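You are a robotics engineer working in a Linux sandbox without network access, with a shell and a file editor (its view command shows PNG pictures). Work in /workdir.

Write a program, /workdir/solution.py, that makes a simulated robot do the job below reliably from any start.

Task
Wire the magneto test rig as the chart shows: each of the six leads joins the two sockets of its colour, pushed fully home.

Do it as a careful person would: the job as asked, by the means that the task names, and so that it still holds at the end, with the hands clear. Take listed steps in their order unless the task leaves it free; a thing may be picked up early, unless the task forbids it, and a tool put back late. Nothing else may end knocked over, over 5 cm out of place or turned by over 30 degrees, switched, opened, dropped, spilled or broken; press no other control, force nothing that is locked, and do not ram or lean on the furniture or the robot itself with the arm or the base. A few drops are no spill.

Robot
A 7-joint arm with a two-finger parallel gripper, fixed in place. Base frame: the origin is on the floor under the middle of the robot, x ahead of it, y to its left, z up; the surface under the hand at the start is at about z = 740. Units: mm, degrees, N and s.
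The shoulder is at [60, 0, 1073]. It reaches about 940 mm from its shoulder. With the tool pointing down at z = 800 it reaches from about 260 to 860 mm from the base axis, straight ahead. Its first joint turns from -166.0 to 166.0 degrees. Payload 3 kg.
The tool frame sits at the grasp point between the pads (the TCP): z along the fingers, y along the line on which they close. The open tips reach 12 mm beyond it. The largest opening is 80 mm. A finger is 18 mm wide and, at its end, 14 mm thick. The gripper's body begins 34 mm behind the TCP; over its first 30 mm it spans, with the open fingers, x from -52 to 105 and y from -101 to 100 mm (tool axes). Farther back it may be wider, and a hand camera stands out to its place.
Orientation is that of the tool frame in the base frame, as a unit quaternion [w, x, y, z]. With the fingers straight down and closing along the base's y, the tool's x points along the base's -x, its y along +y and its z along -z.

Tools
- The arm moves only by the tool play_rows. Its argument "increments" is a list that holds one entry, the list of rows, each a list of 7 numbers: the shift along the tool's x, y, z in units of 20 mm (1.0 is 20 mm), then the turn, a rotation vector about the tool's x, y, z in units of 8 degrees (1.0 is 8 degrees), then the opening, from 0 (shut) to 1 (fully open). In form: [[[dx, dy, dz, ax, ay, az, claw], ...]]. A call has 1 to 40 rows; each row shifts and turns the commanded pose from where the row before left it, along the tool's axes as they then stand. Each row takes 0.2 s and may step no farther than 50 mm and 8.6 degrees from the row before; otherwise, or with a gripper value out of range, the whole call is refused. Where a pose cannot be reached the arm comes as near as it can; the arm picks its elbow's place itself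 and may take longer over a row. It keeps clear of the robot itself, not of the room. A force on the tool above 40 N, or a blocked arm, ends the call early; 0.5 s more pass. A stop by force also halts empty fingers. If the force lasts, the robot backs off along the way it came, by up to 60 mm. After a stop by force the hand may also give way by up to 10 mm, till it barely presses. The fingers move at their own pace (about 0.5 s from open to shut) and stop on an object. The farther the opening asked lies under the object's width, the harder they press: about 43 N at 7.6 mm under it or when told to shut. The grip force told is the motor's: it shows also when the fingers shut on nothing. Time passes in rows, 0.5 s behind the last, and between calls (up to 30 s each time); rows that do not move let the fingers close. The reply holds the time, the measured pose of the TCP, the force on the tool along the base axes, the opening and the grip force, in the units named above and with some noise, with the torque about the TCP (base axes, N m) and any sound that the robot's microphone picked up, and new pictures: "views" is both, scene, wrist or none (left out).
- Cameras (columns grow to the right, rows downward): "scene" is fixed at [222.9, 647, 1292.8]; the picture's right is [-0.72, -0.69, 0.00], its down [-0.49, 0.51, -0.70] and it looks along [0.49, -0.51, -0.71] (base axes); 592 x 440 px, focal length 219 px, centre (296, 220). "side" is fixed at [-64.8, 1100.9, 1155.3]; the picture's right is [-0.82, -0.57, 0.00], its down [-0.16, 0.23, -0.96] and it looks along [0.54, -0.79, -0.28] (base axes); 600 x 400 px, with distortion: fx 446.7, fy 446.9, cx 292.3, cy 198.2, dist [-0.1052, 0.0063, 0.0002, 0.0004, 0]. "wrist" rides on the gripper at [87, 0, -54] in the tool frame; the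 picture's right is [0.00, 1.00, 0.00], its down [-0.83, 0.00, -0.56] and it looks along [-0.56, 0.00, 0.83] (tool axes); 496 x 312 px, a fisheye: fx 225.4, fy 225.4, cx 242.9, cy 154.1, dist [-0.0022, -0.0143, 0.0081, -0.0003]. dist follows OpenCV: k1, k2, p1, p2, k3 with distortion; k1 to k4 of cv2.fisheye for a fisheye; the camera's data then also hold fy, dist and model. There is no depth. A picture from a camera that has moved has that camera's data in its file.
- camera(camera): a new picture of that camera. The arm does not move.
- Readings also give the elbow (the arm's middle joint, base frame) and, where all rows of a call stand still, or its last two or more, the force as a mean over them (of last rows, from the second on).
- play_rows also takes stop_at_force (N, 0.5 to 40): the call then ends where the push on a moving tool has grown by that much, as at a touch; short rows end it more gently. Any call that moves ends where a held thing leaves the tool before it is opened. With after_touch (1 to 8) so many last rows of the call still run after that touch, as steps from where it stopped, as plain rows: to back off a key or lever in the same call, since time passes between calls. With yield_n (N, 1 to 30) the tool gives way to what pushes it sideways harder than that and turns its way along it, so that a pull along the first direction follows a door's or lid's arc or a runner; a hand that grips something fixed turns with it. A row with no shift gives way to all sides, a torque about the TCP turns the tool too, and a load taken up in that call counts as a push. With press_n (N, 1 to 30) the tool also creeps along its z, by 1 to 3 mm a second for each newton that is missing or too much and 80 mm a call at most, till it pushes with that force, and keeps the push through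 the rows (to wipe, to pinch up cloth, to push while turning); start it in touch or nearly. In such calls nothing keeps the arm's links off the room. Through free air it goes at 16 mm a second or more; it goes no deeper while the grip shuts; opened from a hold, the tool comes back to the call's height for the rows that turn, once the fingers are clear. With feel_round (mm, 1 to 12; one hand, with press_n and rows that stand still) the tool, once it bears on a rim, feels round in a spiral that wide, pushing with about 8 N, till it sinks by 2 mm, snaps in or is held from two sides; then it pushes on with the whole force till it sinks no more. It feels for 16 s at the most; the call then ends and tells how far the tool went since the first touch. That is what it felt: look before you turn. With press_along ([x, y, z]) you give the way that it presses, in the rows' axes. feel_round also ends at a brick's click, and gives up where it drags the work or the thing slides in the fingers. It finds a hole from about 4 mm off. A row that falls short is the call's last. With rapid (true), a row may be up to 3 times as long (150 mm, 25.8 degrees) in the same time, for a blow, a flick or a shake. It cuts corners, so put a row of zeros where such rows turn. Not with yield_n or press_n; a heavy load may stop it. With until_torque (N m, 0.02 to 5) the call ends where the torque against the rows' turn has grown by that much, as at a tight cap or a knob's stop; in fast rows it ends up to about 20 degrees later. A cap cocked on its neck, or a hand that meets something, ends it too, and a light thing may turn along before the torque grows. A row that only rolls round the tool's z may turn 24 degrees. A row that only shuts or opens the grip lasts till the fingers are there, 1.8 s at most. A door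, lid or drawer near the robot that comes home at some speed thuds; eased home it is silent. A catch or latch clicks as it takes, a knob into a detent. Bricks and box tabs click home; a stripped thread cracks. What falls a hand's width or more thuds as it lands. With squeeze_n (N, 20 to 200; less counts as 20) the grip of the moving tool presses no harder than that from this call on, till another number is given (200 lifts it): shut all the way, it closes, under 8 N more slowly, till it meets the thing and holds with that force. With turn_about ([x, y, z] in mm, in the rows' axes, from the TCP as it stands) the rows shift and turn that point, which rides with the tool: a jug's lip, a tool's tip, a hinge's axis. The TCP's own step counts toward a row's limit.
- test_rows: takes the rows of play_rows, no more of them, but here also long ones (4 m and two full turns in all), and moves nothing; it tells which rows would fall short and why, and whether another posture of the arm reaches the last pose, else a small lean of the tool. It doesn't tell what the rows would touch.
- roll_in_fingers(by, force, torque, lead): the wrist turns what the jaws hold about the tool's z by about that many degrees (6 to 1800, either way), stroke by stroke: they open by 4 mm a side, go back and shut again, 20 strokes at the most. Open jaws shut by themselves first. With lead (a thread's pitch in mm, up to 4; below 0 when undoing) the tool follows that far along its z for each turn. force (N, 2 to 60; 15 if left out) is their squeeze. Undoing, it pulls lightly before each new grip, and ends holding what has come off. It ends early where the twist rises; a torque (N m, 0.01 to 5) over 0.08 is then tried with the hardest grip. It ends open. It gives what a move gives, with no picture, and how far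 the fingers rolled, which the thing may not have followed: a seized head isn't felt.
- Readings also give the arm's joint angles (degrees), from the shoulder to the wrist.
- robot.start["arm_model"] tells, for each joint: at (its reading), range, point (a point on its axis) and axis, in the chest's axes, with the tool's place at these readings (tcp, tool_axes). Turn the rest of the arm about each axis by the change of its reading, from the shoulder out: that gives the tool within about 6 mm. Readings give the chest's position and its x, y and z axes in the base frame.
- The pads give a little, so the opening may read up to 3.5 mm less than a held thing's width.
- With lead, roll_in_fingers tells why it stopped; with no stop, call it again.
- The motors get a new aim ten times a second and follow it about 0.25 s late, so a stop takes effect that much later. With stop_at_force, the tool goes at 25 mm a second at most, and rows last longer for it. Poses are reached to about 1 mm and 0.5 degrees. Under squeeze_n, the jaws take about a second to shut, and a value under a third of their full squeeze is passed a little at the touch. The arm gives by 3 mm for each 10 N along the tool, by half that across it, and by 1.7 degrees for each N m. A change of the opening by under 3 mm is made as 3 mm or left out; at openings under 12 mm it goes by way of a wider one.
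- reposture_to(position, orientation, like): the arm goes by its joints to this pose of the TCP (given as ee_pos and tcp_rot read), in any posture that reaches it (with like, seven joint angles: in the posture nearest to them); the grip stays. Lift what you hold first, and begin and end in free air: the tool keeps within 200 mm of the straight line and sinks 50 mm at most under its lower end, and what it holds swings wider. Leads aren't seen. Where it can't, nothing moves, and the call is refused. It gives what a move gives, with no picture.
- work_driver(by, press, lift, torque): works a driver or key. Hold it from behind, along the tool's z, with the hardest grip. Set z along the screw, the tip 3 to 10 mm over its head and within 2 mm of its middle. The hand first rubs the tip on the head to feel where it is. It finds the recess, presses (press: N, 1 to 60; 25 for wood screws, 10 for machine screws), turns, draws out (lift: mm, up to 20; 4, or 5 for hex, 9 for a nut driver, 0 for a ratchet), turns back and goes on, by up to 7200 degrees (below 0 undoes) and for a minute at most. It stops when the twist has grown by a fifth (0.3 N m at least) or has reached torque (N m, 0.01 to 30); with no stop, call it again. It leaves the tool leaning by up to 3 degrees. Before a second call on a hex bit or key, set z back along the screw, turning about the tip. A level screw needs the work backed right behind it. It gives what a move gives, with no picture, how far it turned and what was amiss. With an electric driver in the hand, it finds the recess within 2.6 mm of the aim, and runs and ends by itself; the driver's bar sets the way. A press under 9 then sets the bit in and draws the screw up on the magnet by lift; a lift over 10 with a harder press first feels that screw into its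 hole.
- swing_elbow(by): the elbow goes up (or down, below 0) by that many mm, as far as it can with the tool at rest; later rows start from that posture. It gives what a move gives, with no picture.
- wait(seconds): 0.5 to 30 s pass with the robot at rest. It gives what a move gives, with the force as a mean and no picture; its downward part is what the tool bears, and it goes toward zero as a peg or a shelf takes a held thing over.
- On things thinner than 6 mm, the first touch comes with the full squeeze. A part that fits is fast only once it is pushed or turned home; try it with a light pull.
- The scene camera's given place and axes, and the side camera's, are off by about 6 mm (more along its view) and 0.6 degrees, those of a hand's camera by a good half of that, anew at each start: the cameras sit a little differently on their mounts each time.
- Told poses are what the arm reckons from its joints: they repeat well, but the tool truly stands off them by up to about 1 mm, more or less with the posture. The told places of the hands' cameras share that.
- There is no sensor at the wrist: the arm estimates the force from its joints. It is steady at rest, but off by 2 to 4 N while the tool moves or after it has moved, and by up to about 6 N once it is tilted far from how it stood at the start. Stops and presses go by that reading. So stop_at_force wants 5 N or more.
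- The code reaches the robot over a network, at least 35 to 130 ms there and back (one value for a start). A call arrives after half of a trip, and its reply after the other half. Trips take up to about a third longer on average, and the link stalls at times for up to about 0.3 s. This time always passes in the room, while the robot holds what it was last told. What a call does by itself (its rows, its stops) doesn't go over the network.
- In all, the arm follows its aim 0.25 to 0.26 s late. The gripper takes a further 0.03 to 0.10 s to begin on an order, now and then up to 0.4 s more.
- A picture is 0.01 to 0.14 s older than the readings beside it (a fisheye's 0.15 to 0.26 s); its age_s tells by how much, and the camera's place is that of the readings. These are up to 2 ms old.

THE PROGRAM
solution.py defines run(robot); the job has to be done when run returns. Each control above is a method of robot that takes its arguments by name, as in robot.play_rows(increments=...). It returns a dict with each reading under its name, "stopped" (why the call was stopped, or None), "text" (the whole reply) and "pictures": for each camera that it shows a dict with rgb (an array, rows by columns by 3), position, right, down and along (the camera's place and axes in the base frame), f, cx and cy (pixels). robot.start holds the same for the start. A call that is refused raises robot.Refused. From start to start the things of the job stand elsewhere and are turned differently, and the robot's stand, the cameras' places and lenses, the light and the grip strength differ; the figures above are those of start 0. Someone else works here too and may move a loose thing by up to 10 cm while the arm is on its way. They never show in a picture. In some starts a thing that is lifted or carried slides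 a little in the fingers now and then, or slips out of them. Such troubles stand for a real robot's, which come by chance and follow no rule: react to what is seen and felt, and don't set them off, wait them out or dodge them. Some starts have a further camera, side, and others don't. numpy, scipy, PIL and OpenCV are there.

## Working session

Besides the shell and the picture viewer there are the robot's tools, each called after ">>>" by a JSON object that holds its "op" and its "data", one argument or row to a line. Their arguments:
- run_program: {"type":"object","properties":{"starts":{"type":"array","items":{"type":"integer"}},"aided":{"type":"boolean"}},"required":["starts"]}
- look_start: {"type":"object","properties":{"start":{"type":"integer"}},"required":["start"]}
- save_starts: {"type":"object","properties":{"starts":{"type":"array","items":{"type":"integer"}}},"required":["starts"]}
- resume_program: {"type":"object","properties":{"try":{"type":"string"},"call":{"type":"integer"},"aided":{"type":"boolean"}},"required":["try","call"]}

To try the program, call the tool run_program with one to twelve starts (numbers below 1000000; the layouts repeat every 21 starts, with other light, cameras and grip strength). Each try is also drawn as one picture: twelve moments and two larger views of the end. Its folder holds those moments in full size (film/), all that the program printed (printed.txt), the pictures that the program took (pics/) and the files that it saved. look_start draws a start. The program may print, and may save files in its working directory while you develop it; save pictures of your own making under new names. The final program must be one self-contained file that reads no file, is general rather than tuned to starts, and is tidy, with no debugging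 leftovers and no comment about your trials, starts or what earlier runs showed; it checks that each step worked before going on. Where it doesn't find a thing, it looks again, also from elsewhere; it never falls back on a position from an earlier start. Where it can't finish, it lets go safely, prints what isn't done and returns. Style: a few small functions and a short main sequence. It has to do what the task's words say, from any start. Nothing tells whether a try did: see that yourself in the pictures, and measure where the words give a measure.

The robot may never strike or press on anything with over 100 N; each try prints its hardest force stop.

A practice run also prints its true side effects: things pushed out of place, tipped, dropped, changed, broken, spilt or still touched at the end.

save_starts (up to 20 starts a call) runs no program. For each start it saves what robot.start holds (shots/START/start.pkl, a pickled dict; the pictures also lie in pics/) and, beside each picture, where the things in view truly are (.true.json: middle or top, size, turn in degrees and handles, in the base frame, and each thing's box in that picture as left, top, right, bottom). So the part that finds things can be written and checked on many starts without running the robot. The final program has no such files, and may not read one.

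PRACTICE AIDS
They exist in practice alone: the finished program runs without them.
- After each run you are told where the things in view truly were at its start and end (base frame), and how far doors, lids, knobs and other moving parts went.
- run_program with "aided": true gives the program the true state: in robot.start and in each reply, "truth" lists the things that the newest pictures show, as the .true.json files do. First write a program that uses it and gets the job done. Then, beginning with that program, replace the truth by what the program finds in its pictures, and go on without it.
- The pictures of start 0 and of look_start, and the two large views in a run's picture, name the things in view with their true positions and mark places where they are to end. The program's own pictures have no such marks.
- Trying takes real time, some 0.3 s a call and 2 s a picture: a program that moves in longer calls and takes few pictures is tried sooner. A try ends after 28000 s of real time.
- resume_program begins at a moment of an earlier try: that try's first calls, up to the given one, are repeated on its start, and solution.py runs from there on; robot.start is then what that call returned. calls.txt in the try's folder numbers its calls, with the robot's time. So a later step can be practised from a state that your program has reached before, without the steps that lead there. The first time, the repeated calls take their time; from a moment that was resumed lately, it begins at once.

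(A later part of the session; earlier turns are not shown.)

```bash
cd /workdir && cat src/c_see.py
```

```text
# ---------------------------------------------------------------- seeing the leads

BENCH = (-303, -2, -545, 515)
CORD_STEP = 6
CHROMA = {'red': .85, 'orange': 1.15, 'yellow': 1.1, 'green': .5, 'blue': .75}


@dataclass(eq=False)
class Plug:
    colour: str
    place: np.ndarray
    yaw: float
    score: float
    cord: np.ndarray = None


def hand_hides(view, points):
    """Which of the points lie outside the picture or behind the open hand."""
    u, v = np.moveaxis(view.pixels(points) - view.centre, -1, 0)
    fingers = (v > 52) & (np.abs(u) > 70) & (np.abs(u) < 108 + .8 * (v - 52))
    return fingers | (v > 105) | (v < -150) | (np.hypot(u, v) > 235)


def body_kernel(yaw):
    """Gives 1 on the body of a plug that lies along yaw, and less on anything thinner or wider."""
    cells = np.moveaxis(np.mgrid[-22:23, -22:23], 0, -1)
    along, across = np.abs(cells @ heading(yaw)), np.abs(cells @ heading(yaw + 90))
    body = (13.5 - along).clip(0, 1) * (6.5 - across).clip(0, 1)
    rim = ((18.5 - along).clip(0, 1) * (11.5 - across).clip(0, 1) * (across > 4)
           * (1 - (14.5 - along).clip(0, 1) * (8 - across).clip(0, 1)))
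    return body / body.sum() - .5 * rim / rim.sum()


BODY_KERNELS = {yaw: body_kernel(yaw) for yaw in range(0, 180, 4)}


def colour_amounts(ratio):
    """How much of each colour there is in a picture that has been divided by the colour of the table."""
    hue, chroma = cv2.cvtColor(ratio, cv2.COLOR_RGB2HSV)[..., 0], np.ptp(ratio, axis=-1)
    off = np.abs([wrapped(hue - value) for value in HUES.values()])
    amounts = {name: ((chroma - .1) / (CHROMA[name] - .1)).clip(0, 1) * (off[i] <= off.min(0).clip(0, 30))
               for i, name in enumerate(HUES)}
    return {**amounts, 'white': ((ratio.min(-1) - 1.08) / .45).clip(0, 1) * (chroma < .35)}


class Survey:
    """A part of the bench seen from above, a millimetre to a cell, with how much of each colour lies there."""

    def __init__(self, views, limits=BENCH):
        self.corner = np.array(limits[::2])
        x, y = np.mgrid[limits[0]:limits[1], limits[2]:limits[3]]
        points = np.stack([x, y, np.full(x.shape, PLUG_Z)], -1)
        rgb, best = np.zeros(points.shape, np.float32), np.full(x.shape, np.inf)
        for view in views:
            cost = np.linalg.norm(points - view.place, axis=-1) ** 2 / view.place[2] + 1e4 * hand_hides(view, points)
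            rgb[cost < best] = view.colours(points)[cost < best]
            best = np.minimum(best, cost)
        rgb[best > 1e4] = np.median(rgb[best < 1e4], 0)
        ratio = rgb / cv2.resize(ndimage.median_filter(rgb[::4, ::4], size=(15, 15, 1)), x.shape[::-1])
        self.ratio = ratio
        self.amount = colour_amounts(ratio)

    def at(self, colour, places):
        return ndimage.map_coordinates(self.amount[colour], np.moveaxis(places - self.corner, -1, 0), order=1)

    def others_at(self, colour, places):
        return np.max([self.at(name, places) for name in COLOURS if name != colour], 0)

    def far_edge(self, plug, yaw):
        """The middle of the edge at which a plug's body ends towards yaw."""
        along, across = np.meshgrid(np.arange(0, 24, .25), [-4.5, -3.5, 3.5, 4.5])
        profile = self.at(plug.colour, plug.place + along[..., None] * heading(yaw)
                          + across[..., None] * heading(yaw + 90)).mean(0)
        return plug.place + along[0, np.argmax(profile < .5 * profile[:24].mean())] * heading(yaw)

    def tail(self, colour, place, yaw):
        """How well a cord is seen to leave a plug at place towards yaw."""
        return sum(weight * max(self.at(colour, place + 13 * heading(yaw) + reach * heading(yaw + fan * reach).T))
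                   for fan in [np.linspace(-1.5, 1.5, 15)] for reach, weight in ((4, 2), (12, 1), (20, 1), (28, 1)))

    def plugs(self, colour):
        """The plugs of a colour, the clearest first."""
        amount = np.pad(self.amount[colour], 40)
        thick = cv2.GaussianBlur(amount, (0, 0), 4)
        found = []
        for row, column in np.argwhere((thick == cv2.dilate(thick, np.ones((15, 15)))) & (thick > .45)):
            patch = amount[row - 34:row + 35, column - 34:column + 35]
            scores = np.array([cv2.matchTemplate(patch, np.float32(kernel), cv2.TM_CCORR)
                               for kernel in BODY_KERNELS.values()])
            turn, *cell = np.unravel_index(scores.argmax(), scores.shape)
            place, yaw = self.corner + (row - 52., column - 52.) + cell, list(BODY_KERNELS)[turn]
            yaw = min(yaw, yaw - 180, key=lambda way: self.tail(colour, place, way))
            found.append(Plug(colour, place, yaw, scores.max()))
        found.sort(key=lambda plug: -plug.score)
        return [plug for i, plug in enumerate(found) if plug.score > .6
                and all(np.linalg.norm(plug.place - better.place) > 14 for better in found[:i])]

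    def cord(self, plug):
        """The course of the cord from a plug to the lead's middle, as points CORD_STEP apart."""
        paths, yaws, scores = plug.place[None, None], np.array([plug.yaw + 180.]), np.zeros(1)
        for count in range(170 // CORD_STEP):
            turns = np.linspace(-20, 20, 11) * (.3 if count < 3 else 1)
            parents = np.repeat(np.arange(len(paths)), len(turns))
            yaws = (yaws[:, None] + turns).ravel()
            ends = paths[parents, -1] + CORD_STEP * heading(yaws).T
            scores = (scores[:, None] - (turns / 45) ** 2).ravel()
            scores += np.maximum(self.at(plug.colour, ends), .3 * self.others_at(plug.colour, ends))
            order = np.argsort(-scores)
            distinct = np.unique(np.column_stack([ends / 2, yaws / 8])[order].round(), axis=0, return_index=True)[1]
            kept = order[np.sort(distinct)[:250]]
            paths, yaws, scores = np.hstack([paths[parents[kept]], ends[kept, None]]), yaws[kept], scores[kept]
        return paths[0]

    def cord_end(self, colour, root):
        """Stands in for a plug that is out of sight: the cord's end that lies farthest from root, if any."""
        labels, _ = ndimage.label(self.amount[colour] > .4)
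        cells = np.argwhere((labels > 0) & (np.bincount(labels.ravel())[labels] > 100)) + self.corner
        if not len(cells):
            return []
        end = cells[np.linalg.norm(cells - root[:2], axis=1).argmax()]
        return [Plug(colour, end, bearing(end - cells[np.linalg.norm(cells - end, axis=1) < 25].mean(0)), 0)]


def plug_end(view, socket):
    """How far the plug in a socket stands out to the end of its body, or None if the socket is empty."""
    out = np.arange(10, 46, .25)
    x, y = np.meshgrid(socket[0] - out, socket[1] + np.array([-4.5, 4.5, -15, 15]))
    value = view.colours(np.stack([x, y, np.full(x.shape, socket[2] - 5.5)], -1)).max(-1)
    near = (out > 17) & (out < 23)
    level, ground = np.median(value[:2, near]), np.median(value[2:, near])
    if level < 1.35 * ground:
        return None
    ended = (value[:2] < (level + ground) / 2).any(0) & (out > 22)
    return out[ended.argmax()] if ended.any() else out[-1]


def body_corners(tip, pitch):
    """The corners, in tool axes, of the body of a held plug that is level when the hand has that pitch."""
    box = [(-PIN - BODY, 0, -5.3), (-PIN, 0, 5.8), (-PIN - BODY, 0, 5.5), (-PIN, 0, -5.5)]
    return tip + box @ tool_axes([0, 0, 0, 0, pitch, 0])


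def body_rows(views, tip, pitch):
    """The rows of the picture at which a held plug's body begins and ends, or None if they do not show."""
    rear, front = body_corners(tip, pitch)[:2]
    marks = [rear + (3, 0, 7), rear, front, front - (0, 0, 9)]
    line = np.vstack([np.linspace(*pair, 60, endpoint=False) for pair in zip(marks, marks[1:])])
    points = line[:, None] + np.outer(np.arange(-8, 8.1, .25), (0, 1, 0))
    shades = np.log(np.min([view.colours(points) for view in views], 0) + 10)
    shades -= np.median(shades[60:120, [0, -1]], (0, 1))
    contrast = np.median(shades[75:105, 24:41], (0, 1))
    width = (shades @ contrast > .45 * contrast @ contrast).sum(1) / 4
    starts = [run.start for run, in ndimage.find_objects(ndimage.label(width > 9)[0]) if 0 < run.start < run.stop - 8]
    if np.linalg.norm(contrast) < .25 or not starts:
        return None
    length = ndimage.binary_closing(width > 5, np.ones(21))[starts[0]:].argmin()
    return views[0].pixels(line[[starts[0], starts[0] + length]])[:, 1] if length > 20 else None


def held_plug(views, tip, pitch):
    """The tip of a plug that may have turned or slid in the fingers, and the pitch that now levels it."""
    rows, middle = body_rows(views, tip, pitch), body_corners(tip, pitch).mean(0)

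    def moved(values):
        tilt, rise = values
        return middle + (PIN + BODY / 2, 0, rise) @ tool_axes([0, 0, 0, 0, pitch - tilt, 0]), pitch - tilt

    def misfit(values):
        seen = views[0].pixels(body_corners(*moved(values)))[:, 1]
        return [seen.min() - rows[0], seen.max() - rows[1], values[0] / 10]

    return (tip, pitch) if rows is None else moved(least_squares(misfit, [0, 0]).x)


def strays(view, colour):
    """Where the picture shows leads of other colours just behind the fingertips."""
    u, v = view.centre.astype(int)
    ratio = view.rgb[v - 5:v + 60, u - 50:u + 50].clip(1)
    ratio = ratio / np.median(ratio, (0, 1))
    amounts = colour_amounts(ratio)
    return np.max([amounts[name] for name in COLOURS if name != colour], 0) > .35
```

```bash
cd /workdir && cat src/d_act.py src/e_plan.py
```

```text
# ---------------------------------------------------------------- handling the leads

SAFE_Z, LOOK_Z, HANG_Z = 165, 95, 375
AJAR = .3


@dataclass(eq=False)
class Grip:
    """A way to take a plug, by its body or by its cord offset behind it. Its pin then points to facing."""
    plug: Plug
    pose: np.ndarray
    facing: float
    offset: float
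    clearance: float
    cluttered: bool
    cost: float


def corners(*parts):
    return np.array([point for part in parts for point in itertools.product(*part)], float)


# Points on the fingers, when a little open or less, and on the hand, its camera and the wrist, in tool axes.
FINGERS = corners(((-9, 9), np.linspace(-28, 28, 5), (12, -9)), ((-10, 10), np.linspace(-40, 40, 5), (-22,)))
HAND = np.vstack([FINGERS, corners(
    ((-20, 20), np.linspace(-101, 101, 19), (-34,)), ((-32, 32), np.linspace(-101, 101, 9), (-65, -110)),
    ((-52,), (-17, 0, 17), (-47, -82)), ((78, 99, 111), (-15, 0, 15), (-52, -85)),
    ((-45, 0, 45), (-45, 0, 45), (-130, -170)))])


def hand_clear(pose, plugged):
    """Whether the hand keeps off the rig, the plugs in the given sockets and what lies beside the bench."""
    x, y, z = (pose[:3] + HAND @ tool_axes(pose).T).T
    hit = (np.abs(y) < 395) & ((x > -3) & (z < 81.5) | (x > 36) & (z < 156)) | (y < BENCH[2] - 15) & (z < 50)
    for socket in plugged:
        hit |= (x > -45) & (np.abs(y - socket[1]) < 13) & (z < 55)
    return not hit.any()


def raised(pose, z):
    return np.array([*pose[:2], z, *pose[3:]])


def low_pose(place, clearance, yaw, pitch, roll=0):
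    """The pose over a place with the fingertips that far above the table."""
    pose = np.array([*place, 0, yaw, pitch, roll], float)
    return raised(pose, clearance - (FINGERS @ tool_axes(pose)[2]).min())


def grip_pose(place, clearance, yaw, pitch, roll):
    """The pose that takes a plug lying at a place just behind the middle of its body."""
    pose = low_pose(place, clearance, yaw, pitch, roll)
    along = tool_axes(pose)[:, 2]
    pose[:2] += along[:2] * (pose[2] - PLUG_Z) / along[2] - 3 * heading(yaw)
    return pose


def tip_in_hand(pose, place):
    """The tip, in tool axes, of a plug that was taken at a pose while it lay at a place."""
    along = (place - pose[:2]) @ heading(pose[3]) + BODY / 2 + PIN
    return np.array([*along * heading(pose[3]), PLUG_Z - pose[2]]) @ tool_axes(pose) * (1, 0, 1)


def tip_pose(tip, place, pitch, roll):
    """The pose that holds a plug's tip at a place, facing the rig."""
    pose = np.array([*place, 0, pitch, roll])
    pose[:3] -= tool_axes(pose) @ tip
    return pose


def tip_place(arm, tip):
    return arm.pose[:3] + tool_axes(arm.pose) @ tip


def way_over(arm, pose):
    """The poses that lead up, across and to a safe height over a pose."""
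    return [raised(arm.pose, max(arm.pose[2], SAFE_Z)), raised(pose, max(pose[2], SAFE_Z))]


def set_opening(arm, opening):
    arm.opening = opening
    arm.play(arm.rest(3))


def holds(arm):
    return arm.opening == 0 and arm.gap > 1


def release(arm):
    set_opening(arm, AJAR)
    arm.move(raised(arm.pose, max(arm.pose[2], 110)))


def lower(arm, pose):
    """Goes down to a pose near the table, and tells whether nothing was in the way."""
    arm.ease(raised(pose, pose[2] + 16), within=1.5)
    arm.move(pose, step=3, stop_at_force=9)
    return arm.pose[2] < pose[2] + 3


def withdraw(arm):
    """Takes the empty hand up and away from the rig, into an easy posture."""
    pose = raised(arm.pose, 220)
    spoke = pose[:2] - arm.shoulder
    pose[:2] = arm.shoulder + spoke * np.clip(np.linalg.norm(spoke), 350, 640) / np.linalg.norm(spoke)
    arm.opening = 1.0
    arm.move(raised(arm.pose, max(arm.pose[2], 120)), pose)
    if abs(arm.reading['joint angles'][2]) > 40 or abs(arm.reading['joint angles'][4]) > 50:
        arm.unwind(np.array([-140, np.clip(pose[1], -100, 150), 240, 0, 0, 0]))


def survey_bench(arm, shift):
    views = []
    withdraw(arm)
    for y in np.linspace(400, -400, 6) * (1 if arm.pose[1] > 0 else -1) + shift:
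        poses = (np.array([x, y * share, 210, 0, -20, roll * np.sign(y)]) for x, share, roll in
                 ((-137, 1, 0), (-137, 1, 15), (-137, .85, 20), (-160, .7, 25), (-160, .55, 25)))
        pose = next((pose for pose in poses if arm.can_go(pose)), None)
        if pose is not None:
            arm.go(pose, within=6)
            views.append(arm.look())
    if not views:
        raise Trouble('the bench could not be looked over')
    withdraw(arm)
    return Survey(views)


def survey_round(view, place):
    x, y = place.astype(int)
    return Survey([view], (max(x - 60, BENCH[0]), min(x + 60, BENCH[1]), y - 60, y + 60))


def aim_at_plug(arm, grip):
    """Looks closely at a plug. Returns the pose that takes it and the place of its body."""
    view, plug = arm.look(), grip.plug
    survey = survey_round(view, plug.place)
    for seen in survey.plugs(plug.colour):
        turn = wrapped(2 * (seen.yaw - plug.yaw)) / 2
        if np.linalg.norm(seen.place - plug.place) < 15 and abs(turn) < 25:
            yaw = arm.yaw + wrapped(2 * (seen.yaw - arm.yaw)) / 2
            edge = survey.far_edge(seen, yaw)
            edge += (view.place[:2] - edge) @ heading(yaw) * heading(yaw) * 6 / view.place[2]
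            place = edge - BODY / 2 * heading(yaw)
            return grip_pose(place, grip.clearance, grip.pose[3] + np.clip(turn, -5, 5), *grip.pose[4:]), place
    raise Trouble(f'the {plug.colour} plug is no longer where it was')


def aim_at_cord(arm, grip):
    """Looks closely at a cord. Returns the pose that takes it and the place where it does."""
    along, across = np.meshgrid(np.arange(-8, 9, 2), np.arange(-22, 23))
    places = grip.pose[:2] + along[..., None] * heading(grip.pose[3]) + across[..., None] * heading(grip.pose[3] + 90)
    amount = survey_round(arm.look(), grip.pose[:2]).at(grip.plug.colour, places).mean(1)
    if amount.max() < .25:
        raise Trouble(f'the {grip.plug.colour} cord is no longer where it was')
    place = places[(amount * (60 - np.abs(across[:, 0]))).argmax()].mean(0)
    return np.array([*place, *grip.pose[2:]]), place


def lift_clear(arm, grip):
    """Lifts the held lead a little, and tells whether no other lead comes up with it."""
    pose, masks = arm.pose, []
    for shift, z in ((0, 60), (20, 100)):
        if not arm.move(raised(pose, z) - (shift, 0, 0, 0, 0, 0), step=10, stop_at_force=10):
            return False
        masks.append(strays(arm.look(), grip.plug.colour))
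    return grip.offset > 0 or ndimage.binary_erosion(masks[0] & masks[1], iterations=2).sum() <= 25


def pick(arm, grip):
    """Takes hold of a lead. For a plug's body, returns the place of the plug's tip in tool axes."""
    aim, least, most = (aim_at_cord, 1, 5) if grip.offset else (aim_at_plug, 9.5, 12.5)
    arm.go(*way_over(arm, grip.pose), raised(grip.pose, LOOK_Z))
    pose, place = aim(arm, grip)
    arm.opening = AJAR
    if not lower(arm, pose):
        raise Trouble(f'something lies beside the {grip.plug.colour} lead')
    set_opening(arm, 0.0)
    if not least < arm.gap < most:
        release(arm)
        raise Trouble(f'the {grip.plug.colour} lead was not gripped well')
    pose = arm.pose
    if grip.cluttered and not lift_clear(arm, grip):
        set_down(arm, pose)
        raise Trouble(f'another lead came up with the {grip.plug.colour} one')
    return tip_in_hand(pose, place)


def set_down(arm, pose):
    """Puts what the hand holds on the table and lets go."""
    lower(arm, raised(pose, pose[2] + 1.5))
    release(arm)


def push(arm, aim, tip, pitch, roll, force):
    """Pushes the held plug on towards a place on the rig's face till it meets a force."""
    way = (tip_pose(tip, place, pitch, roll) for place in (tip_place(arm, tip), aim + (PIN + 17, 0, 0)))
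    if arm.move(*way, step=2.5, stop_at_force=force):
        arm.move(arm.pose - (8, 0, 0, 0, 0, 0), step=4)


def depth(arm, socket, tip):
    return tip_place(arm, tip)[0] - socket.place[0]


def feel_for_hole(arm, socket, tip, pitch, roll):
    """Feels round a socket with the held plug, and then below and above it, till the tip sinks in."""
    for rise in (0, -7, 5):
        arm.move(arm.pose - (depth(arm, socket, tip) + 14, 0, 0, 0, 0, 0), step=4)
        arm.go(*(tip_pose(tip, socket.place + (x, 0, rise), pitch, roll) for x in (-14, -4)), step=4)
        arm.play(arm.rest(3), press_n=20, feel_round=9, press_along=tool_axes(arm.pose)[0].tolist())
        if depth(arm, socket, tip) > 3:
            return


def stand_off(socket, z):
    """A pose before a socket from which the held plug is seen against the rig."""
    return np.array([-95, socket.place[1], z, 0, 10, 0])


def sight_plug(arm, socket, tip, pitch, roll, plugged):
    """Looks how the plug lies in the fingers. Returns its tip and the pitch at which to push it in.

    Its rear shows against the rig's dark face from one height, and its front from another.
    """
    views = []
    for z in (95, 52):
        arm.ease(stand_off(socket, z))
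        views.append(arm.look().in_hand(arm.pose))
    tip, level = held_plug(views, tip, pitch)
    for pitch in level + np.array([0, 2, -2, 4]):
        home = tip_pose(tip, socket.place + (PIN, 0, 0), pitch, roll)
        if arm.gap > 9 and pitch < 32 and hand_clear(home, plugged) and arm.can_go(home + (5, 0, 0, 0, 0, 0)):
            return tip, pitch
    raise Trouble(f'the {socket.colour} plug has slipped in the fingers')


def push_home(arm, socket, tip, pitch, roll):
    """Pushes the held plug into a socket, nodding it if it binds, and lets go. Tells whether it snapped home.

    A plug that will not go in is drawn back.
    """
    arm.go(tip_pose(tip, socket.place - (7, 0, 0), pitch, roll), within=.8)
    arm.snapped = False
    push(arm, socket.place, tip, pitch, roll, 30)
    if not arm.snapped and depth(arm, socket, tip) < 10:
        tip = tip - depth(arm, socket, tip) * tool_axes(arm.pose)[0]
        feel_for_hole(arm, socket, tip, pitch, roll)
    for nod in (5, -5, 10):
        if not arm.snapped and 3 < depth(arm, socket, tip) < PIN - 1:
            push(arm, np.array([socket.place[0], *tip_place(arm, tip)[1:]]), tip, max(pitch - nod, 0), roll, 38)
    if not arm.snapped and not (abs(depth(arm, socket, tip) - PIN) < 5 and arm.gap > 9):
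        arm.move(arm.pose - (40, 0, 0, 0, 0, 0), step=5)
        raise Trouble(f'the {socket.colour} plug did not go in')
    socket.filled = True
    release(arm)
    return arm.snapped


def look_at_socket(arm, socket):
    """A view from behind of the plug in a socket."""
    y = socket.place[1]
    side = np.sign(y - arm.shoulder[1])
    poses = (np.array([-55, y - side * back, 130, 0, 10, side * roll])
             for back, roll in ((0, 0), (25, 10), (50, 20), (80, 25)))
    pose = next((pose for pose in poses if arm.can_go(pose)), None)
    if pose is None:
        raise Trouble(f'a {socket.colour} socket could not be looked at')
    arm.opening = 1.0
    arm.go(pose)
    return arm.look()


def rake(arm, start, end):
    """Draws a cord away from the rig with the shut fingers."""
    arm.opening = 0.0
    arm.go(*way_over(arm, start))
    if not lower(arm, start):
        raise Trouble('something lies behind the cord')
    arm.ease(raised(end, end[2] + arm.pose[2] - start[2] + bool(arm.reading['stopped'])))
    arm.ease(arm.pose + (10, 0, 12, 0, 0, 0), raised(end, 80))


def let_go(arm):
    """Puts down what the hand holds, away from the rig, and lifts the hand."""
    if holds(arm):
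        pose = arm.pose
        pose[0], pose[4] = np.clip(pose[0], -220, -150), min(pose[4], 10)
        arm.move(raised(pose, max(pose[2], 70)), step=15, stop_at_force=15)
        arm.move(low_pose(arm.pose[:2], 3, *pose[3:]), step=5, stop_at_force=9)
    release(arm)


# ---------------------------------------------------------------- choosing what to do

LEAD_SPAN, CORD_REACH = 310, 295


@dataclass(eq=False)
class Lead:
    """A lead that is not yet wired: its loose plugs, its empty sockets, and where it leaves a filled one."""
    colour: str
    plugs: list
    sockets: list
    anchor: np.ndarray


@dataclass(eq=False)
class Step:
    """Something to do: the poses that the hand goes down to, its whole path, and the action itself."""
    cost: float
    stops: list
    path: list
    act: callable


class Job:
    """The sockets, what the last survey showed, and how often each kind of step has been tried."""

    def __init__(self, arm, sockets):
        self.arm, self.sockets = arm, sockets
        self.survey, self.leads = None, []
        self.tries = Counter()
        self.chance = np.random.default_rng(0)

    def plugged(self):
        return [socket.place for socket in self.sockets if socket.filled]

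    def pair(self, colour):
        return [socket for socket in self.sockets if socket.colour == colour]

    def wired(self):
        return [colour for colour in COLOURS if all(socket.filled for socket in self.pair(colour))]

    def other_plugs(self, colour):
        return [plug for lead in self.leads if lead.colour != colour for plug in lead.plugs]


def push_again(job, socket, end):
    """Takes hold of a plug that stands out too far from its socket and pushes it. Tells whether it could."""
    arm, others = job.arm, [place for place in job.plugged() if place is not socket.place]
    for roll, pitch in itertools.product(socket_rolls(arm, socket), (10, 20)):
        tip = tip_in_hand(grip_pose(np.zeros(2), 1.5, 0, pitch, 0), np.zeros(2))
        pose, home = (tip_pose(tip, socket.place + (x, 0, 0), pitch, roll) for x in (BODY + PIN - min(end, 38), PIN))
        if hand_clear(home, others) and arm.can_go(*way_over(arm, pose), pose, home + (8, 0, 0, 0, 0, 0)):
            arm.opening, arm.snapped = AJAR, False
            arm.go(*way_over(arm, pose))
            if lower(arm, pose):
                set_opening(arm, 0.0)
            held = holds(arm)
            if held:
                push(arm, socket.place, tip, pitch, roll, 38)
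            release(arm)
            return held
    return False


def check_socket(job, socket, pushed=False):
    """Looks whether a socket holds its plug, and sees that the plug is fully home."""
    for tries_left in (2, 1, 0):
        end = plug_end(look_at_socket(job.arm, socket), socket.place)
        socket.filled = end is not None
        if socket.filled and pushed:
            socket.seat = min(end, BODY + (2 if job.arm.snapped else .5))
        socket.home = socket.filled and end <= socket.seat + 2
        if socket.home or not socket.filled or not tries_left:
            return
        pushed = push_again(job, socket, end)


def miscounted(job, colour):
    """Whether the plugs of a colour on the bench do not match its empty sockets."""
    plugs, empty = job.survey.plugs(colour), sum(not socket.filled for socket in job.pair(colour))
    return not sum(plug.score > .78 and plug.place[0] < -35 for plug in plugs) <= empty <= len(plugs)


def take_stock(job):
< truncated lines 377-392 >
...append(Lead(colour, plugs, empty, anchor))


def strain(arm, place, yaw, pitch=0):
    """Grows as a pose nears the limits of the arm's reach and of its wrist."""
    spoke = place[:2] - arm.shoulder
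    turn = yaw - bearing(spoke)
    radius = np.linalg.norm(spoke) - 4 * pitch * heading(turn)[0]
    return max(0, 320 - radius, radius - 720) / 4 + max(0, -100 - turn, turn - 190) / 2


def clutter(job, colour, spot, radius):
    """Grows with the cords and plugs of other colours that lie round a spot, most with leads that are wired."""
    around = np.mgrid[-radius:radius + 1:3, -radius:radius + 1:3].reshape(2, -1).T
    cords = sum(job.survey.at(name, spot + around) * (800 if name in job.wired() else 200)
                for name in COLOURS if name != colour)
    plugs = sum(max(0, radius + 25 - np.linalg.norm(plug.place - spot)) / 2 for plug in job.other_plugs(colour))
    return np.average(cords, weights=(1.01 * radius - np.hypot(*around.T)).clip(0)) + plugs


def under_fingers(job, plug, place, yaw):
    """How much of cords, of wired leads and of other plugs lies where the fingers come down and close."""
    along, across = (grid.ravel() for grid in np.mgrid[-13:10:2, -27:28:2])
    places = place + np.outer(along, heading(yaw)) + np.outer(across, heading(yaw + 90))
    own = job.survey.at(plug.colour, places) * (abs(across) > 10)
    cords = np.maximum(job.survey.others_at(plug.colour, places), own)
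    wired = sum((job.survey.at(colour, place + 1.25 * (places - place)) > .25).sum() for colour in job.wired())
    plugs = sum(((np.abs((places - other.place) @ heading(other.yaw) - 2) < 22)
                 & (np.abs((places - other.place) @ heading(other.yaw + 90)) < 6)).sum()
                for lead in job.leads for other in lead.plugs if other is not plug)
    return (cords > .35).sum(), wired, plugs


def hand_poses(arm, place, facing, clearance, plugged):
    """The poses, as (cost, pose), in which the hand can take something that lies along facing."""
    for yaw, pitch in itertools.product(facing + 180 * np.arange(-2, 4), (10, 0, 20, 28, -15)):
        effort = strain(arm, place, yaw, pitch)
        for roll in (0, -5 * np.sign(heading(yaw)[1])) if effort < 40 else ():
            pose = grip_pose(place, clearance, yaw, pitch, roll)
            if all(hand_clear(raised(pose, z), plugged) for z in (pose[2], LOOK_Z)):
                shallowness = max(0, clearance + abs(pitch) / 6 + abs(roll) / 3 - 5)
                yield effort + abs(pitch - 10) / 4 + 8 * shallowness, pose
                break


def plug_grips(job, lead):
    """The ways to take one of a lead's plugs by its body, the best first."""
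    found = []
    for plug, skew in itertools.product(lead.plugs, (0, 13, -13)):
        cords, wired, plugs = under_fingers(job, plug, plug.place, plug.yaw + skew)
        clearance, trouble = 1.5 if cords < 3 else 4.5, abs(skew) / 2 + min(cords, 30) + 2 * wired
        if plug.score and plugs < 3:
            found += [Grip(plug, pose, plug.yaw + skew, 0, clearance, cords + wired > 0, cost + trouble)
                      for cost, pose in hand_poses(job.arm, plug.place, plug.yaw + skew, clearance, job.plugged())]
    return sorted((grip for grip in found if grip.cost < 75), key=lambda grip: grip.cost)


def cord_grips(job, lead):
    """The ways to take a lead by its cord near one of its plugs, the best first."""
    found = []
    for plug, index in itertools.product(lead.plugs, range(7, 26, 2)):
        place, facing = plug.cord[index], bearing(plug.cord[index - 2] - plug.cord[index + 2])
        cords, wired, plugs = under_fingers(job, plug, place, facing)
        if job.survey.at(lead.colour, plug.cord[index - 1:index + 2]).min() > .3 and not plugs:
            found += [Grip(plug, pose, facing, index * CORD_STEP, .3, cords + wired > 0, cost + 3 * (cords + wired) + index)
                      for cost, pose in sorted(hand_poses(job.arm, place, facing, .3, job.plugged()),
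                                               key=lambda pair: pair[0])[:3]]
    return sorted(found, key=lambda grip: grip.cost)


def socket_rolls(arm, socket):
    """The leans of the hand that may be needed to reach a socket."""
    spoke = socket.place[:2] - arm.shoulder
    return np.sign(spoke[1]) * np.array([0, 6, 12, 16, 20] if np.linalg.norm(spoke) > 740 else [0])


def burden(job, lead, plug):
    """Grows with the cords that lie on top of a lead, the more the nearer they lie to the given plug."""
    cord = np.concatenate([plug.cord] + [other.cord[::-1] for other in lead.plugs if other is not plug])
    covered = (job.survey.others_at(lead.colour, cord) - job.survey.at(lead.colour, cord)).clip(0)
    return min(40, 3 * CORD_STEP * covered @ (1 - np.arange(len(cord)) * CORD_STEP / 400))


def slants(job, lead, socket):
    """The lines along which a loose lead can be laid out before a socket, as (cost, slant), the best first.

    They put the second plug down in the open, best on the side of the second socket, and the farther
    from the table's edge the likelier it is that another lead is dragged along.
    """
    best = 62 + min(burden(job, lead, plug) for plug in lead.plugs) / 4
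    side, found = np.sign(np.mean([own.place[1] for own in lead.sockets]) - socket.place[1]), []
    for way, angle in itertools.product((-1, 1), range(58, 77, 4)):
        spot = socket.place[:2] - (370 - 1.2 * angle) * heading(way * (angle - 12))
        cost = strain(job.arm, spot, bearing(spot - job.arm.shoulder)) + clutter(job, lead.colour, spot, 54)
        found.append((cost + abs(angle - best) / 2 + 40 * (way == side) + max(0, abs(spot[1]) - 420), way * angle))
    return sorted(found)


def carry(lead, grip, socket, goal, slant):
    """The poses that bring a gripped plug before a socket with its cord lifted off the other leads."""
    lifted, arrival = raised(grip.pose, 100), stand_off(socket, 95)
    if lead.anchor is not None:
        between = (lifted + arrival) / 2
        top = np.array([-115, (between[1] + lead.anchor[1]) / 2, 215, between[3], 0, 0])
        return [lifted, top, arrival]
    middle = np.minimum(np.mean([plug.place for plug in lead.plugs], 0), (-150, 300))
    touch_down = goal[:2] - LEAD_SPAN * heading(slant) + 60 * heading(slant / 2)
    pitch = min(goal[4], 10)
    laying = [np.array([*touch_down + run * heading(slant), z, slant / 2, pitch, 0])
              for run, z in ((0, HANG_Z), (10, 300), (110, 235), (195, 145))]
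    return [lifted, np.array([*middle, HANG_Z, (grip.pose[3] + slant / 2) / 2, pitch, 0]), *laying, arrival]


def wire(job, grip, way, socket, roll):
    tip = pick(job.arm, grip)
    job.arm.ease(*way[:2], within=6)
    job.arm.go(*way[2:], step=25)
    tip, pitch = sight_plug(job.arm, socket, tip, grip.pose[4], roll, job.plugged())
    if not push_home(job.arm, socket, tip, pitch, roll):
        push_again(job, socket, BODY + 2)
    check_socket(job, socket, pushed=True)


def wirings(job, lead):
    """The steps that take one of a lead's plugs to a socket."""
    grips = [grip for grip in plug_grips(job, lead) if abs(wrapped(grip.pose[3] - grip.facing)) < 90 and grip.pose[4] >= 0]
    burdens = {plug: burden(job, lead, plug) for plug in lead.plugs}
    for socket in lead.sockets:
        lines = slants(job, lead, socket)[:4] if lead.anchor is None else [(0, 0)]
        for grip, roll in itertools.product(grips[:16], socket_rolls(job.arm, socket)):
            tip = tip_in_hand(grip.pose, grip.plug.place)
            goal, home = (tip_pose(tip, socket.place + (x, 0, 0), grip.pose[4], roll) for x in (-15, PIN + 8))
            if hand_clear(home - (8, 0, 0, 0, 0, 0), job.plugged()):
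                effort = grip.cost + burdens[grip.plug] + abs(roll) / 2 + strain(job.arm, goal, 0, goal[4]) / 2
                for cost, slant in lines:
                    way = carry(lead, grip, socket, goal, slant)
                    yield Step(effort + cost, [grip.pose, home], [grip.pose, *way, stand_off(socket, 52), goal, home],
                               functools.partial(wire, job, grip, way, socket, roll))


def open_spots(job, lead, plug):
    """Where a plug can be laid down, as (cost, spot, the way its pin then points), the best first."""
    ends = [other.place for other in lead.plugs if other is not plug] if lead.anchor is None else [lead.anchor[:2]]
    root, found = ends[0] if ends else plug.cord[-1], []
    for spot in np.mgrid[-240:-149:30, -420:421:30].reshape(2, -1).T:
        outward, azimuth = spot - root, bearing(spot - job.arm.shoulder)
        if 160 < np.linalg.norm(outward) < 330:
            cost = (clutter(job, lead.colour, spot, 36) + np.linalg.norm(spot - plug.place) / 8
                    + 40 * (outward[1] * (plug.cord[20] - root)[1] < 0) + 2 * strain(job.arm, spot, azimuth))
            found += [(cost + abs(bend) / 4, spot, facing) for bend in (0, 25, 50)
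                      for facing in [bearing(outward) - bend * np.sign(outward[1])] if -85 < facing - azimuth < 170]
    return sorted(found, key=lambda entry: entry[0])


def shift(arm, grip, way):
    pick(arm, grip)
    arm.ease(*way[:-1])
    set_down(arm, way[-1])


def shiftings(job, lead):
    """The steps that lay one of a lead's plugs down in the open."""
    spots = {plug: open_spots(job, lead, plug) for plug in lead.plugs}
    for grip in plug_grips(job, lead)[:6] + cord_grips(job, lead)[:15]:
        for cost, spot, facing in spots[grip.plug][:60]:
            goal = np.array([*spot - grip.offset * heading(facing), *grip.pose[2:]])
            goal[3] += wrapped(facing - grip.facing)
            height, lead_in = max(100, .8 * grip.offset), max(0, grip.offset / 2 - 30) * heading(facing)
            way = [raised(grip.pose, height), raised(goal, height) + (*lead_in, 0, 0, 0, 0), raised(goal, 40), goal]
            slack = lead.anchor is None or all(np.linalg.norm(pose[:3] - lead.anchor) < CORD_REACH - grip.offset
                                               for pose in way[1:])
            if slack and strain(job.arm, goal, goal[3]) < 25 and hand_clear(goal, job.plugged()):
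                yield Step(grip.cost + cost, [grip.pose, goal], [grip.pose, *way], functools.partial(shift, job.arm, grip, way))


def rakings(job, lead):
    """The steps that rake a lead out from the rig near one of its plugs."""
    for plug, index, pitch in itertools.product(lead.plugs, range(5, 22), (12, 20, 28)):
        x, y = plug.cord[index]
        edge = plug.cord[max(index - 3, 0):index + 4, 0].max()
        start = low_pose((min(edge + 15, -17.5), y), 1.2, 0, pitch)
        end = low_pose((min(x - 60, -160), y), 1.2, 0, 5)
        if x > -170 and hand_clear(start, job.plugged()):
            foot = start[:2] + np.mgrid[-5:10:2, -15:16:3].reshape(2, -1).T
            swept = sum(max(0, 55 - np.linalg.norm(other.place - (at, (y + plug.place[1]) / 2)))
                        for other in job.other_plugs(lead.colour) for at in (-60, -100, -140))
            cost = (abs(index * CORD_STEP - 55) / 3 + 4 * max(0, edge + 12 - start[0]) + swept / 5 + pitch / 10
                    + sum(job.survey.at(colour, foot).sum() for colour in COLOURS)
                    + strain(job.arm, plug.place, 0) + strain(job.arm, start, 0, pitch))
            yield Step(cost / 4, [start, end], [start, end], functools.partial(rake, job.arm, start, end))


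def handy_plugs(job, lead, plugged):
    """The plugs of a lead that lie far enough from the rig, with plugs in the given sockets, for a good grip."""
    return [plug for plug in lead.plugs
            if any(cost < 25 for cost, _ in hand_poses(job.arm, plug.place, plug.yaw, 1.5, plugged))]


def harm(job, lead):
    """Grows with the other leads whose handy plugs would lie under a lead's loop once it is wired."""
    low, high = sorted(socket.place[1] for socket in job.pair(lead.colour))
    total = 0
    for other in (other for other in job.leads if other is not lead and other.plugs):
        buried = [plug.place[0] > .35 * (high - low) - 195 and low - 35 < plug.place[1] < high + 35
                  for plug in handy_plugs(job, other, job.plugged()) or other.plugs]
        total += 130 * all(buried) + 15 * any(buried)
    return total


def precedence(job, lead):
    """What each kind of step adds to its cost for a lead.

    A lead is finished once begun. Then come those that the rig or the other leads' plugs would pen in,
    and then those that lie nearest to it and bury no other.
    """
    if lead.anchor is not None:
        return {wirings: 0, shiftings: 100, rakings: 280}
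    if not handy_plugs(job, lead, job.plugged()):
        return {rakings: 300, wirings: 380, shiftings: 400}
    if not handy_plugs(job, lead, [socket.place for socket in job.sockets if socket.colour != lead.colour]):
        return {wirings: 380 + harm(job, lead), rakings: 470, shiftings: 500}
    distance = -np.mean([plug.cord[:, 0] for plug in lead.plugs])
    return {wirings: 480 + distance / 4 + min(harm(job, lead), 150), shiftings: 680, rakings: 800}


def next_step(job):
    """Does the cheapest step that is within reach. Steps that were tried in vain grow dearer."""
    arm, steps, out_of_reach = job.arm, [], Counter()
    for lead in (lead for lead in job.leads if lead.plugs):
        for kind, base in precedence(job, lead).items():
            key = lead.colour, len(lead.sockets), kind
            steps += [(base + step.cost + job.tries[key] * job.chance.uniform(70, 90), key, step) for step in kind(job, lead)]
    reachable = functools.cache(lambda pose: arm.can_go(*way_over(arm, np.array(pose)), pose))
    for _, key, step in sorted(steps, key=lambda entry: entry[0]):
        if out_of_reach[key] < 12 and all(reachable(tuple(pose.round())) for pose in step.stops):
            if arm.can_go(*way_over(arm, step.path[0]), *step.path):
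                job.tries[key] += 1
                return step.act()
            out_of_reach[key] += 1
    raise Trouble('no lead can be got at')


def check_all(job):
    """Looks at every socket once more, and tells whether all plugs are home."""
    for socket in sorted(job.sockets, key=lambda socket: socket.place[1] * -np.sign(job.arm.pose[1])):
        check_socket(job, socket)
    return all(socket.home for socket in job.sockets)


def run(robot):
    arm = Arm(robot)
    try:
        face_rig(arm)
        job = Job(arm, measure_sockets(arm))
    except Trouble as trouble:
        print(f'No lead is wired: {trouble}.')
        return
    for _ in range(36):
        try:
            if len(job.plugged()) < len(job.sockets):
                take_stock(job)
                next_step(job)
            elif check_all(job):
                break
        except (Trouble, robot.Refused) as trouble:
            print(f'Trying again: {trouble}.')
            let_go(arm)
    withdraw(arm)
    missing = [colour for colour in COLOURS if not all(socket.home for socket in job.pair(colour))]
    print(f"Not wired: {', '.join(missing)}." if missing else 'All six leads are wired.')
```

```bash
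cd /workdir && sed -n 78,104p src/e_plan.py; cat src/z_log.py src/z_res.py src/z_exp.py; cat ed.py; cat tq.sh; ls runs | tail -30
```

```text
def miscounted(job, colour):
    """Whether the plugs of a colour on the bench do not match its empty sockets."""
    plugs, empty = job.survey.plugs(colour), sum(not socket.filled for socket in job.pair(colour))
    return not sum(plug.score > .78 and plug.place[0] < -35 for plug in plugs) <= empty <= len(plugs)


def take_stock(job):
    """Finds the leads that are not yet wired, looking again where plugs are missing or left over."""
    job.survey, job.leads = survey_bench(job.arm, 0), []
    doubtful = [socket for socket in job.sockets if miscounted(job, socket.colour)]
    for socket in doubtful:
        check_socket(job, socket)
    if doubtful:
        job.survey = survey_bench(job.arm, job.chance.choice([-60, 60]))
    for colour in COLOURS:
        empty = [socket for socket in job.pair(colour) if not socket.filled]
        anchor = next((socket.place - (38, 0, 0) for socket in job.pair(colour) if socket.filled), None)
        if empty:
            root = np.array([-150, 0]) if anchor is None else anchor
            plugs = job.survey.plugs(colour)[:len(empty)] or job.survey.cord_end(colour, root)
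            for plug in plugs:
                plug.cord = job.survey.cord(plug)
            job.leads.append(Lead(colour, plugs, empty, anchor))


def strain(arm, place, yaw, pitch=0):
    """Grows as a pose nears the limits of the arm's reach and of its wrist."""


import pickle as _pk
_LOG=[]; _OUT=open('trace.txt','w')
def _say(*a): print(*a,file=_OUT,flush=True)
_N=[0]
def _f(v): return '['+' '.join(f'{x:.0f}' for x in v)+']'
def _wrap(name,before=None,after=None,owner=None):
    g=getattr(owner,name) if owner else globals()[name]
    def h(*a,**k):
        if before: before(*a,**k)
        try: r=g(*a,**k)
        except Trouble as t:
            if not getattr(t,'said',0): _say('  !!',name,t); t.said=1
            raise
        if after: after(r,*a,**k)
        return r
    if owner: setattr(owner,name,h)
    else: globals()[name]=h
_ARM=[]
def _keep(tag,**k): _LOG.append(dict(tag=tag,**k))
_VIEWS=[]
_wrap('look',after=lambda r,a:_VIEWS.append((r.picture,r.place,r.axes,a.pose)),owner=Arm)
def _cg(r,a,*p): _N[0]+=1
_wrap('can_go',after=_cg,owner=Arm)
def _played(r,a,rows,**k):
    h=a.reading.get('heard')
    if h or not r or 'press_n' in k:
        st=str(a.reading['stopped']); st='stop' if 'as was ask' in st else 'LIMIT'+st[st.index(' at '):][:8] if 'passed its' in st else st[:40]
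        _say('    ',_f(a.pose),h or '','|',st,'gap',a.gap,'F',_f(a.reading['contact_force']))
_wrap('play',after=_played,owner=Arm)
_SV=[]
def _surveyed(r,a,s): _SV[:]=[v for v in _VIEWS[_SV0[0]:]]
_SV0=[0]
_wrap('survey_bench',before=lambda a,s:_SV0.__setitem__(0,len(_VIEWS)),after=_surveyed)
def _looked(r,job):
    n=len([l for l in _LOG if l['tag']=='survey'])
    _keep('survey',views=list(_SV),filled=[s.filled for s in job.sockets],pose=job.arm.pose,clock=job.arm.reading['clock'])
    _say(f"S{n} t={job.arm.reading['clock']:.0f} n={_N[0]}",' '.join(l.colour[0]+''.join(f'({p.place[0]:.0f},{p.place[1]:.0f},{p.yaw:.0f})'+('?' if p.score<.75 else '') for p in l.plugs) for l in job.leads)); _N[0]=0
_wrap('take_stock',after=_looked)
def _cal(r,a):
    _keep('cal',S=[(s.colour,s.place) for s in r],origin=a.origin,axes=a.axes,mount=a.mount,views=list(_VIEWS)); _say('cal',a.origin.round(1),a.mount.round(2),len(_VIEWS),'views')
_wrap('measure_sockets',after=_cal)
_wrap('pick',before=lambda a,g:_say('  pick',g.plug.colour,_f(g.pose),'clr',g.clearance,f'off {g.offset} cost {g.cost:.0f}'),
      after=lambda r,a,g:_keep('held',colour=g.plug.colour,tip=r,gap=a.gap))
_wrap('aim_at_plug',after=lambda r,a,g:_keep('close',views=_VIEWS[-1:],r=r))
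_wrap('aim_at_cord',after=lambda r,a,g:_keep('close',views=_VIEWS[-1:],r=r))
_wrap('wire',before=lambda j,g,w,s,r:_say(f'  wire {s.colour} {s.place[1]:.0f} roll {r}'+(f' slant {2*w[2][3]:.0f}' if len(w)>5 else '')))
_wrap('shift',before=lambda a,g,w:_say('  shift to',_f(w[-1])))
_wrap('push_home')
_wrap('sight_plug',before=lambda a,s,t,p,r,k:_keep('push',colour=s.colour,socket=s.place,tip=t,pitch=p,roll=r))
def _hp(r,vs,t,p):
    _keep('inhand',views=[(v.picture,v.place,v.axes) for v in vs]); rise=(r[0]-t)@tool_axes([0,0,0,0,p,0])[2]
    if abs(p-r[1])>4 or abs(rise)>2.5 or r[0] is t: _say(f'  tilt {p-r[1]:.1f} rise {rise:.1f}')
_wrap('held_plug',after=_hp)
_wrap('push',after=lambda r,a,*k:_keep('pushed',pose=a.pose,snapped=a.snapped))
_wrap('feel_for_hole',before=lambda a,s,t,p,r:_say('  feel',t.round(1)))
_wrap('rake',before=lambda a,s,e:_say('  rake',_f(s),_f(e)))
_wrap('next_step')
_g=Arm.go
def _go(a,*p,**k):
    try: _g(a,*p,**k)
    except Trouble as t:
        _say('  !! go',t,_f(p[-1]),'at',_f(a.pose),'q',_f(a.reading['joint angles'])); t.said=1; raise
Arm.go=_go
_wrap('plug_end',after=lambda r,v,s:(print(f'    end {s[1]:.0f}:',r,file=_OUT,end='\n' if r is None or r>26.5 else '',flush=True),_keep('end',socket=s,r=r,views=_VIEWS[-1:])))
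_wrap('lift_clear',after=lambda r,a,g:(r or _say('    caught'),_keep('caught',colour=g.plug.colour,r=not r,views=_VIEWS[-2:])))
_wrap('unwind',after=lambda r,a,p:(abs(a.reading['joint angles'][2])>40 or a.reading['stopped']) and _say('  unwound to',_f(a.reading['joint angles']),a.reading['stopped']),owner=Arm)
_wrap('push_again',before=lambda j,s,e:_say('  push_again',_f(s.place),e))
_wrap('check_all',after=lambda r,j:_say('\ncheck_all',r,round(j.arm.reading['clock'])))
_run=run
def run(robot):
    try: _run(robot)
    finally: _pk.dump(_LOG,open('log.pkl','wb'))


def face_rig(arm):
    arm.origin,arm.axes,arm.mount=np.array([574.7285346129365, 270.0696311231291, 740.9777923723138]),np.array([[0.9999995291170605, 0.000970446112717557, 0.0], [-0.0009704461127175572, 0.9999995291170605, 0.0], [0.0, 0.0, 1.0]]),np.array([-0.13057138684567293, -1.4601498900480012, 0.5144837240267015, 0.025092181040136156, 0.10037631220675752, 0.12795111744040238])
    arm.yaw=arm.pose[3]
def measure_sockets(arm):
    r=[Socket(k,np.array(p),f,f) for k,p,f in [('red', [-0.06, 78.11, 45.0], False), ('red', [-0.06, 148.02, 44.94], False), ('orange', [-0.15, 252.15, 45.03], False), ('orange', [0.13, 345.22, 44.59], False), ('yellow', [0.07, -26.03, 45.02], False), ('yellow', [0.09, -200.13, 45.08], False), ('green', [-0.07, -78.1, 45.05], False), ('green', [-0.07, -148.04, 45.08], False), ('blue', [0.06, 25.94, 45.09], False), ('blue', [-0.14, 200.02, 45.02], False), ('white', [0.09, -252.08, 45.03], False), ('white', [0.13, -345.08, 45.06], False)]]; _cal(r,arm); return r

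def run(robot):
    arm=Arm(robot); face_rig(arm)
    print(arm.pose.round(),arm.reading['joint angles'])
    for pose in ([-137,-400,210,0,-20,0],[-137,80,210,0,-20,0]):
        rows = rows_through(arm.pose, [pose], 1.0, 150, 40)
        print(robot.test_rows(increments=[rows])['text'][:600])
    print([ (j['range']) for j in robot.start['arm_model']['joints']] if 'arm_model' in robot.start and 'joints' in robot.start['arm_model'] else str(robot.start.get('arm_model'))[:900])
def sub(path, old, new):
    path='/workdir/src/'+path+'.py'
    s = open(path).read()
    assert s.count(old) == 1, (path, old, s.count(old))
    open(path, 'w').write(s.replace(old, new))
def between(path, a, b, new):
    path='/workdir/src/'+path+'.py'
    s = open(path).read()
    i = s.index(a); j = s.index(b, i+1) if b else len(s)
    open(path, 'w').write(s[:i] + new + s[j:])
# only the unusual lines of a trace
for r in "$@"; do echo "== $r"; sed -e 's/    end -\?[0-9]*: 2[0-6]\.[0-9]*//g' runs/$r/trace.txt | awk '/^S[0-9]/{s=$1; if ($0 ~ /\?/) q=q" "s; next} /^  wire/{w=$0; next} /^  pick/{p=$0; if ($0 !~ /off 0/) print s,p; next} /snap \| stop/{next} /^cal/{print;next} /^ *$/{next} {if (w!="") {print s,w,p; w=""}; print s,$0} END{print "low score:",q}' | cut -c1-170; done
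027_start44
027_start45
027_start46
027_start49
027_start52
027_start53
027_start54
027_start58
028_start40
029_start40
030_start40
030_start42
030_start45
030_start46
030_start47
030_start48
030_start50
030_start51
031_start42
031_start45
031_start46
031_start51
031_start55
031_start56
031_start57
031_start59
031_start60
031_start61
031_start62
031_start64
```

```bash
cd /workdir && cat t_held2.py; python3 t_held2.py 031 | head -170; sed -n 320,340p runs/031_start57/calls.txt
```

```text
from t_held import *
C=list(cases(sorted(sum([glob.glob(f'runs/{r}_*') for r in sys.argv[1:]],[]))))
run=None
for c in C:
    if c['run']!=run: run=c['run']; print('\n'+run,end=' ')
    r=held_plug(c['views'],c['tip'],c['pitch'])
    ok=c['pushed'][0]['snapped'] if c['pushed'] else None
    if r is None: print(c['colour'][0],'None',end=' | '); continue
    up=tool_axes([0,0,0,0,c['pitch'],0])[2]
    print(f"{c['colour'][0]}{c['pitch']:.0f} {c['pitch']-r[1]:+.1f} {(r[0]-c['tip'])@up:+.1f}{'' if ok else ' MISS'}",end=' | ')

031_start42 b10 +0.3 +0.6 | b0 -1.5 +0.7 | o20 +0.5 +1.1 | o10 -0.6 +0.9 | g10 +0.4 +2.1 MISS | g10 +26.2 +10.0 MISS | g0 +2.4 +2.8 MISS | y10 +1.3 +1.8 | y10 +1.6 +2.0 | r10 -0.3 +1.2 | r10 -0.7 +1.3 | w20 +0.7 +2.3 MISS | w10 +0.8 +1.9 MISS | 
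031_start45 w10 +0.1 +1.4 | w10 -0.6 +0.9 | b28 +1.2 +1.7 | b10 +4.6 +2.6 | o20 +2.3 +2.0 | o10 +6.2 +4.1 | g10 -1.0 +1.1 MISS | g10 +3.8 +2.6 | y10 +2.5 +2.2 | y10 -0.9 +0.3 | r20 +3.6 +2.2 | r10 +0.7 +0.9 | 
031_start46 w0 +2.0 +0.9 | w10 +4.7 +2.6 | y10 +4.2 +2.7 | y0 -1.7 +0.0 | b20 +1.3 +1.3 | b10 +1.9 +1.1 | g10 +3.1 +1.8 | g10 -1.5 +0.8 | o20 +5.0 +2.7 | o10 +0.2 +0.6 | r20 +4.3 +2.1 | r10 +2.4 +0.7 | 
031_start51 b10 +5.4 +2.9 | b10 +0.7 +0.9 | o10 +1.0 +1.1 MISS | o0 -0.7 +0.7 | g10 +1.1 +1.2 | g10 +0.6 +1.3 | y10 +6.7 +3.2 | y10 +2.7 +1.1 | w10 +2.5 +2.6 | w10 +5.8 +3.1 MISS | r10 +6.7 +3.3 | r10 +1.5 +0.9 | 
031_start55 b10 +0.3 +0.6 | b10 -0.1 +0.4 | o10 -0.2 +0.8 | o10 -0.5 +0.5 | w10 +4.6 +2.7 | w10 +1.1 +0.8 MISS | g10 -0.6 +1.4 | g10 -2.7 -0.1 MISS | y10 +3.8 +2.2 MISS | y10 +3.0 +1.8 | r10 +4.6 +2.6 | r10 +1.4 +1.4 | 
031_start56 o0 +0.5 +0.9 MISS | o10 +1.3 +1.4 MISS | g10 +4.6 +3.0 MISS | g10 -0.4 +0.7 | w10 +6.2 +2.6 | w10 +0.0 +1.0 | b10 -0.3 +0.7 | b10 -0.5 +0.1 | r10 +1.9 +2.2 | r10 -0.3 +0.7 | y10 +2.3 +2.5 | y10 -0.7 +0.5 | 
031_start57 g10 -3.5 -0.6 | g20 -0.5 +1.9 | b10 +0.0 +0.0 | b10 -2.3 -0.2 | w0 -2.5 +0.6 MISS | w10 +3.3 +1.3 | r10 -1.9 -0.3 | r10 -0.0 +0.0 | o10 +1.6 +0.8 MISS | o10 -0.9 +0.8 | y0 +1.5 +0.6 | y10 +2.0 +0.6 | 
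031_start59 g10 +1.1 +0.8 | g10 -1.3 +0.4 MISS | b20 -2.0 -0.3 | b10 -0.5 +0.1 | o20 +1.3 +0.9 | o10 -0.9 +0.3 MISS | w10 -0.7 +1.3 | w10 +1.1 +0.6 | y10 +1.9 +0.7 | y10 +0.4 +0.3 | r10 -0.1 +0.4 | r10 +1.0 +1.1 | 
031_start60 w10 +1.8 +1.7 | w10 -0.5 +0.9 | b10 -0.1 +0.4 | b0 -1.4 +0.7 | y10 +3.0 +1.8 | y10 +1.9 +1.1 | o10 +1.4 +1.4 | o10 +1.9 +1.0 | r10 +1.9 +1.1 | r10 +1.0 +1.2 | g10 -1.3 +0.8 | g10 +1.3 +2.2 | 
031_start61 w10 +0.6 +1.3 | w10 +0.6 +1.7 MISS | y10 -0.1 +1.6 | y10 -0.1 +1.6 | o10 -0.2 +1.2 | o10 +1.0 +1.6 | b10 -0.0 +0.4 | b10 +0.6 +1.7 | g10 +0.6 +1.7 MISS | g10 +0.3 +1.5 | r10 +0.6 +1.7 | r10 +0.6 +1.7 | 
031_start62 g10 +3.3 +2.7 MISS | g10 -2.3 +0.7 | b20 -0.3 +0.8 | b10 +1.4 +1.4 | o20 +0.2 +0.8 MISS | r10 +1.0 +1.5 | r10 +0.2 +1.4 | w10 +0.8 +1.9 MISS | w10 +1.4 +1.4 | y10 +1.3 +1.8 MISS | y10 +0.2 +1.0 | o20 -4.8 -0.1 MISS | o20 -7.0 +0.4 MISS | o10 +0.9 +1.5 | 
031_start64 r10 -0.6 +0.9 | r10 +0.6 +0.9 | y10 +0.2 +1.0 | y20 +0.5 +1.1 | w10 -1.0 +0.6 MISS | w10 +0.2 +1.0 MISS | g10 -1.3 +0.4 | g10 +0.2 +1.0 | b10 -1.2 -0.4 | b10 -1.0 +0.7 | o20 +0.8 +1.3 | o10 -0.6 +0.9 | 320 469.8 s play_rows
321 470.6 s play_rows
322 473.9 s play_rows
323 475.1 s play_rows
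324 475.2 s camera
325 477.9 s play_rows
326 478.0 s camera
327 478.1 s test_rows
328 479.5 s play_rows
329 483.5 s play_rows
330 485.4 s play_rows
331 486.7 s play_rows
332 486.8 s test_rows
333 488.2 s play_rows
334 488.3 s camera
335 490.1 s play_rows
336 490.2 s test_rows
337 493.4 s play_rows
338 493.5 s camera
339 493.6 s test_rows
340 495.6 s play_rows
```

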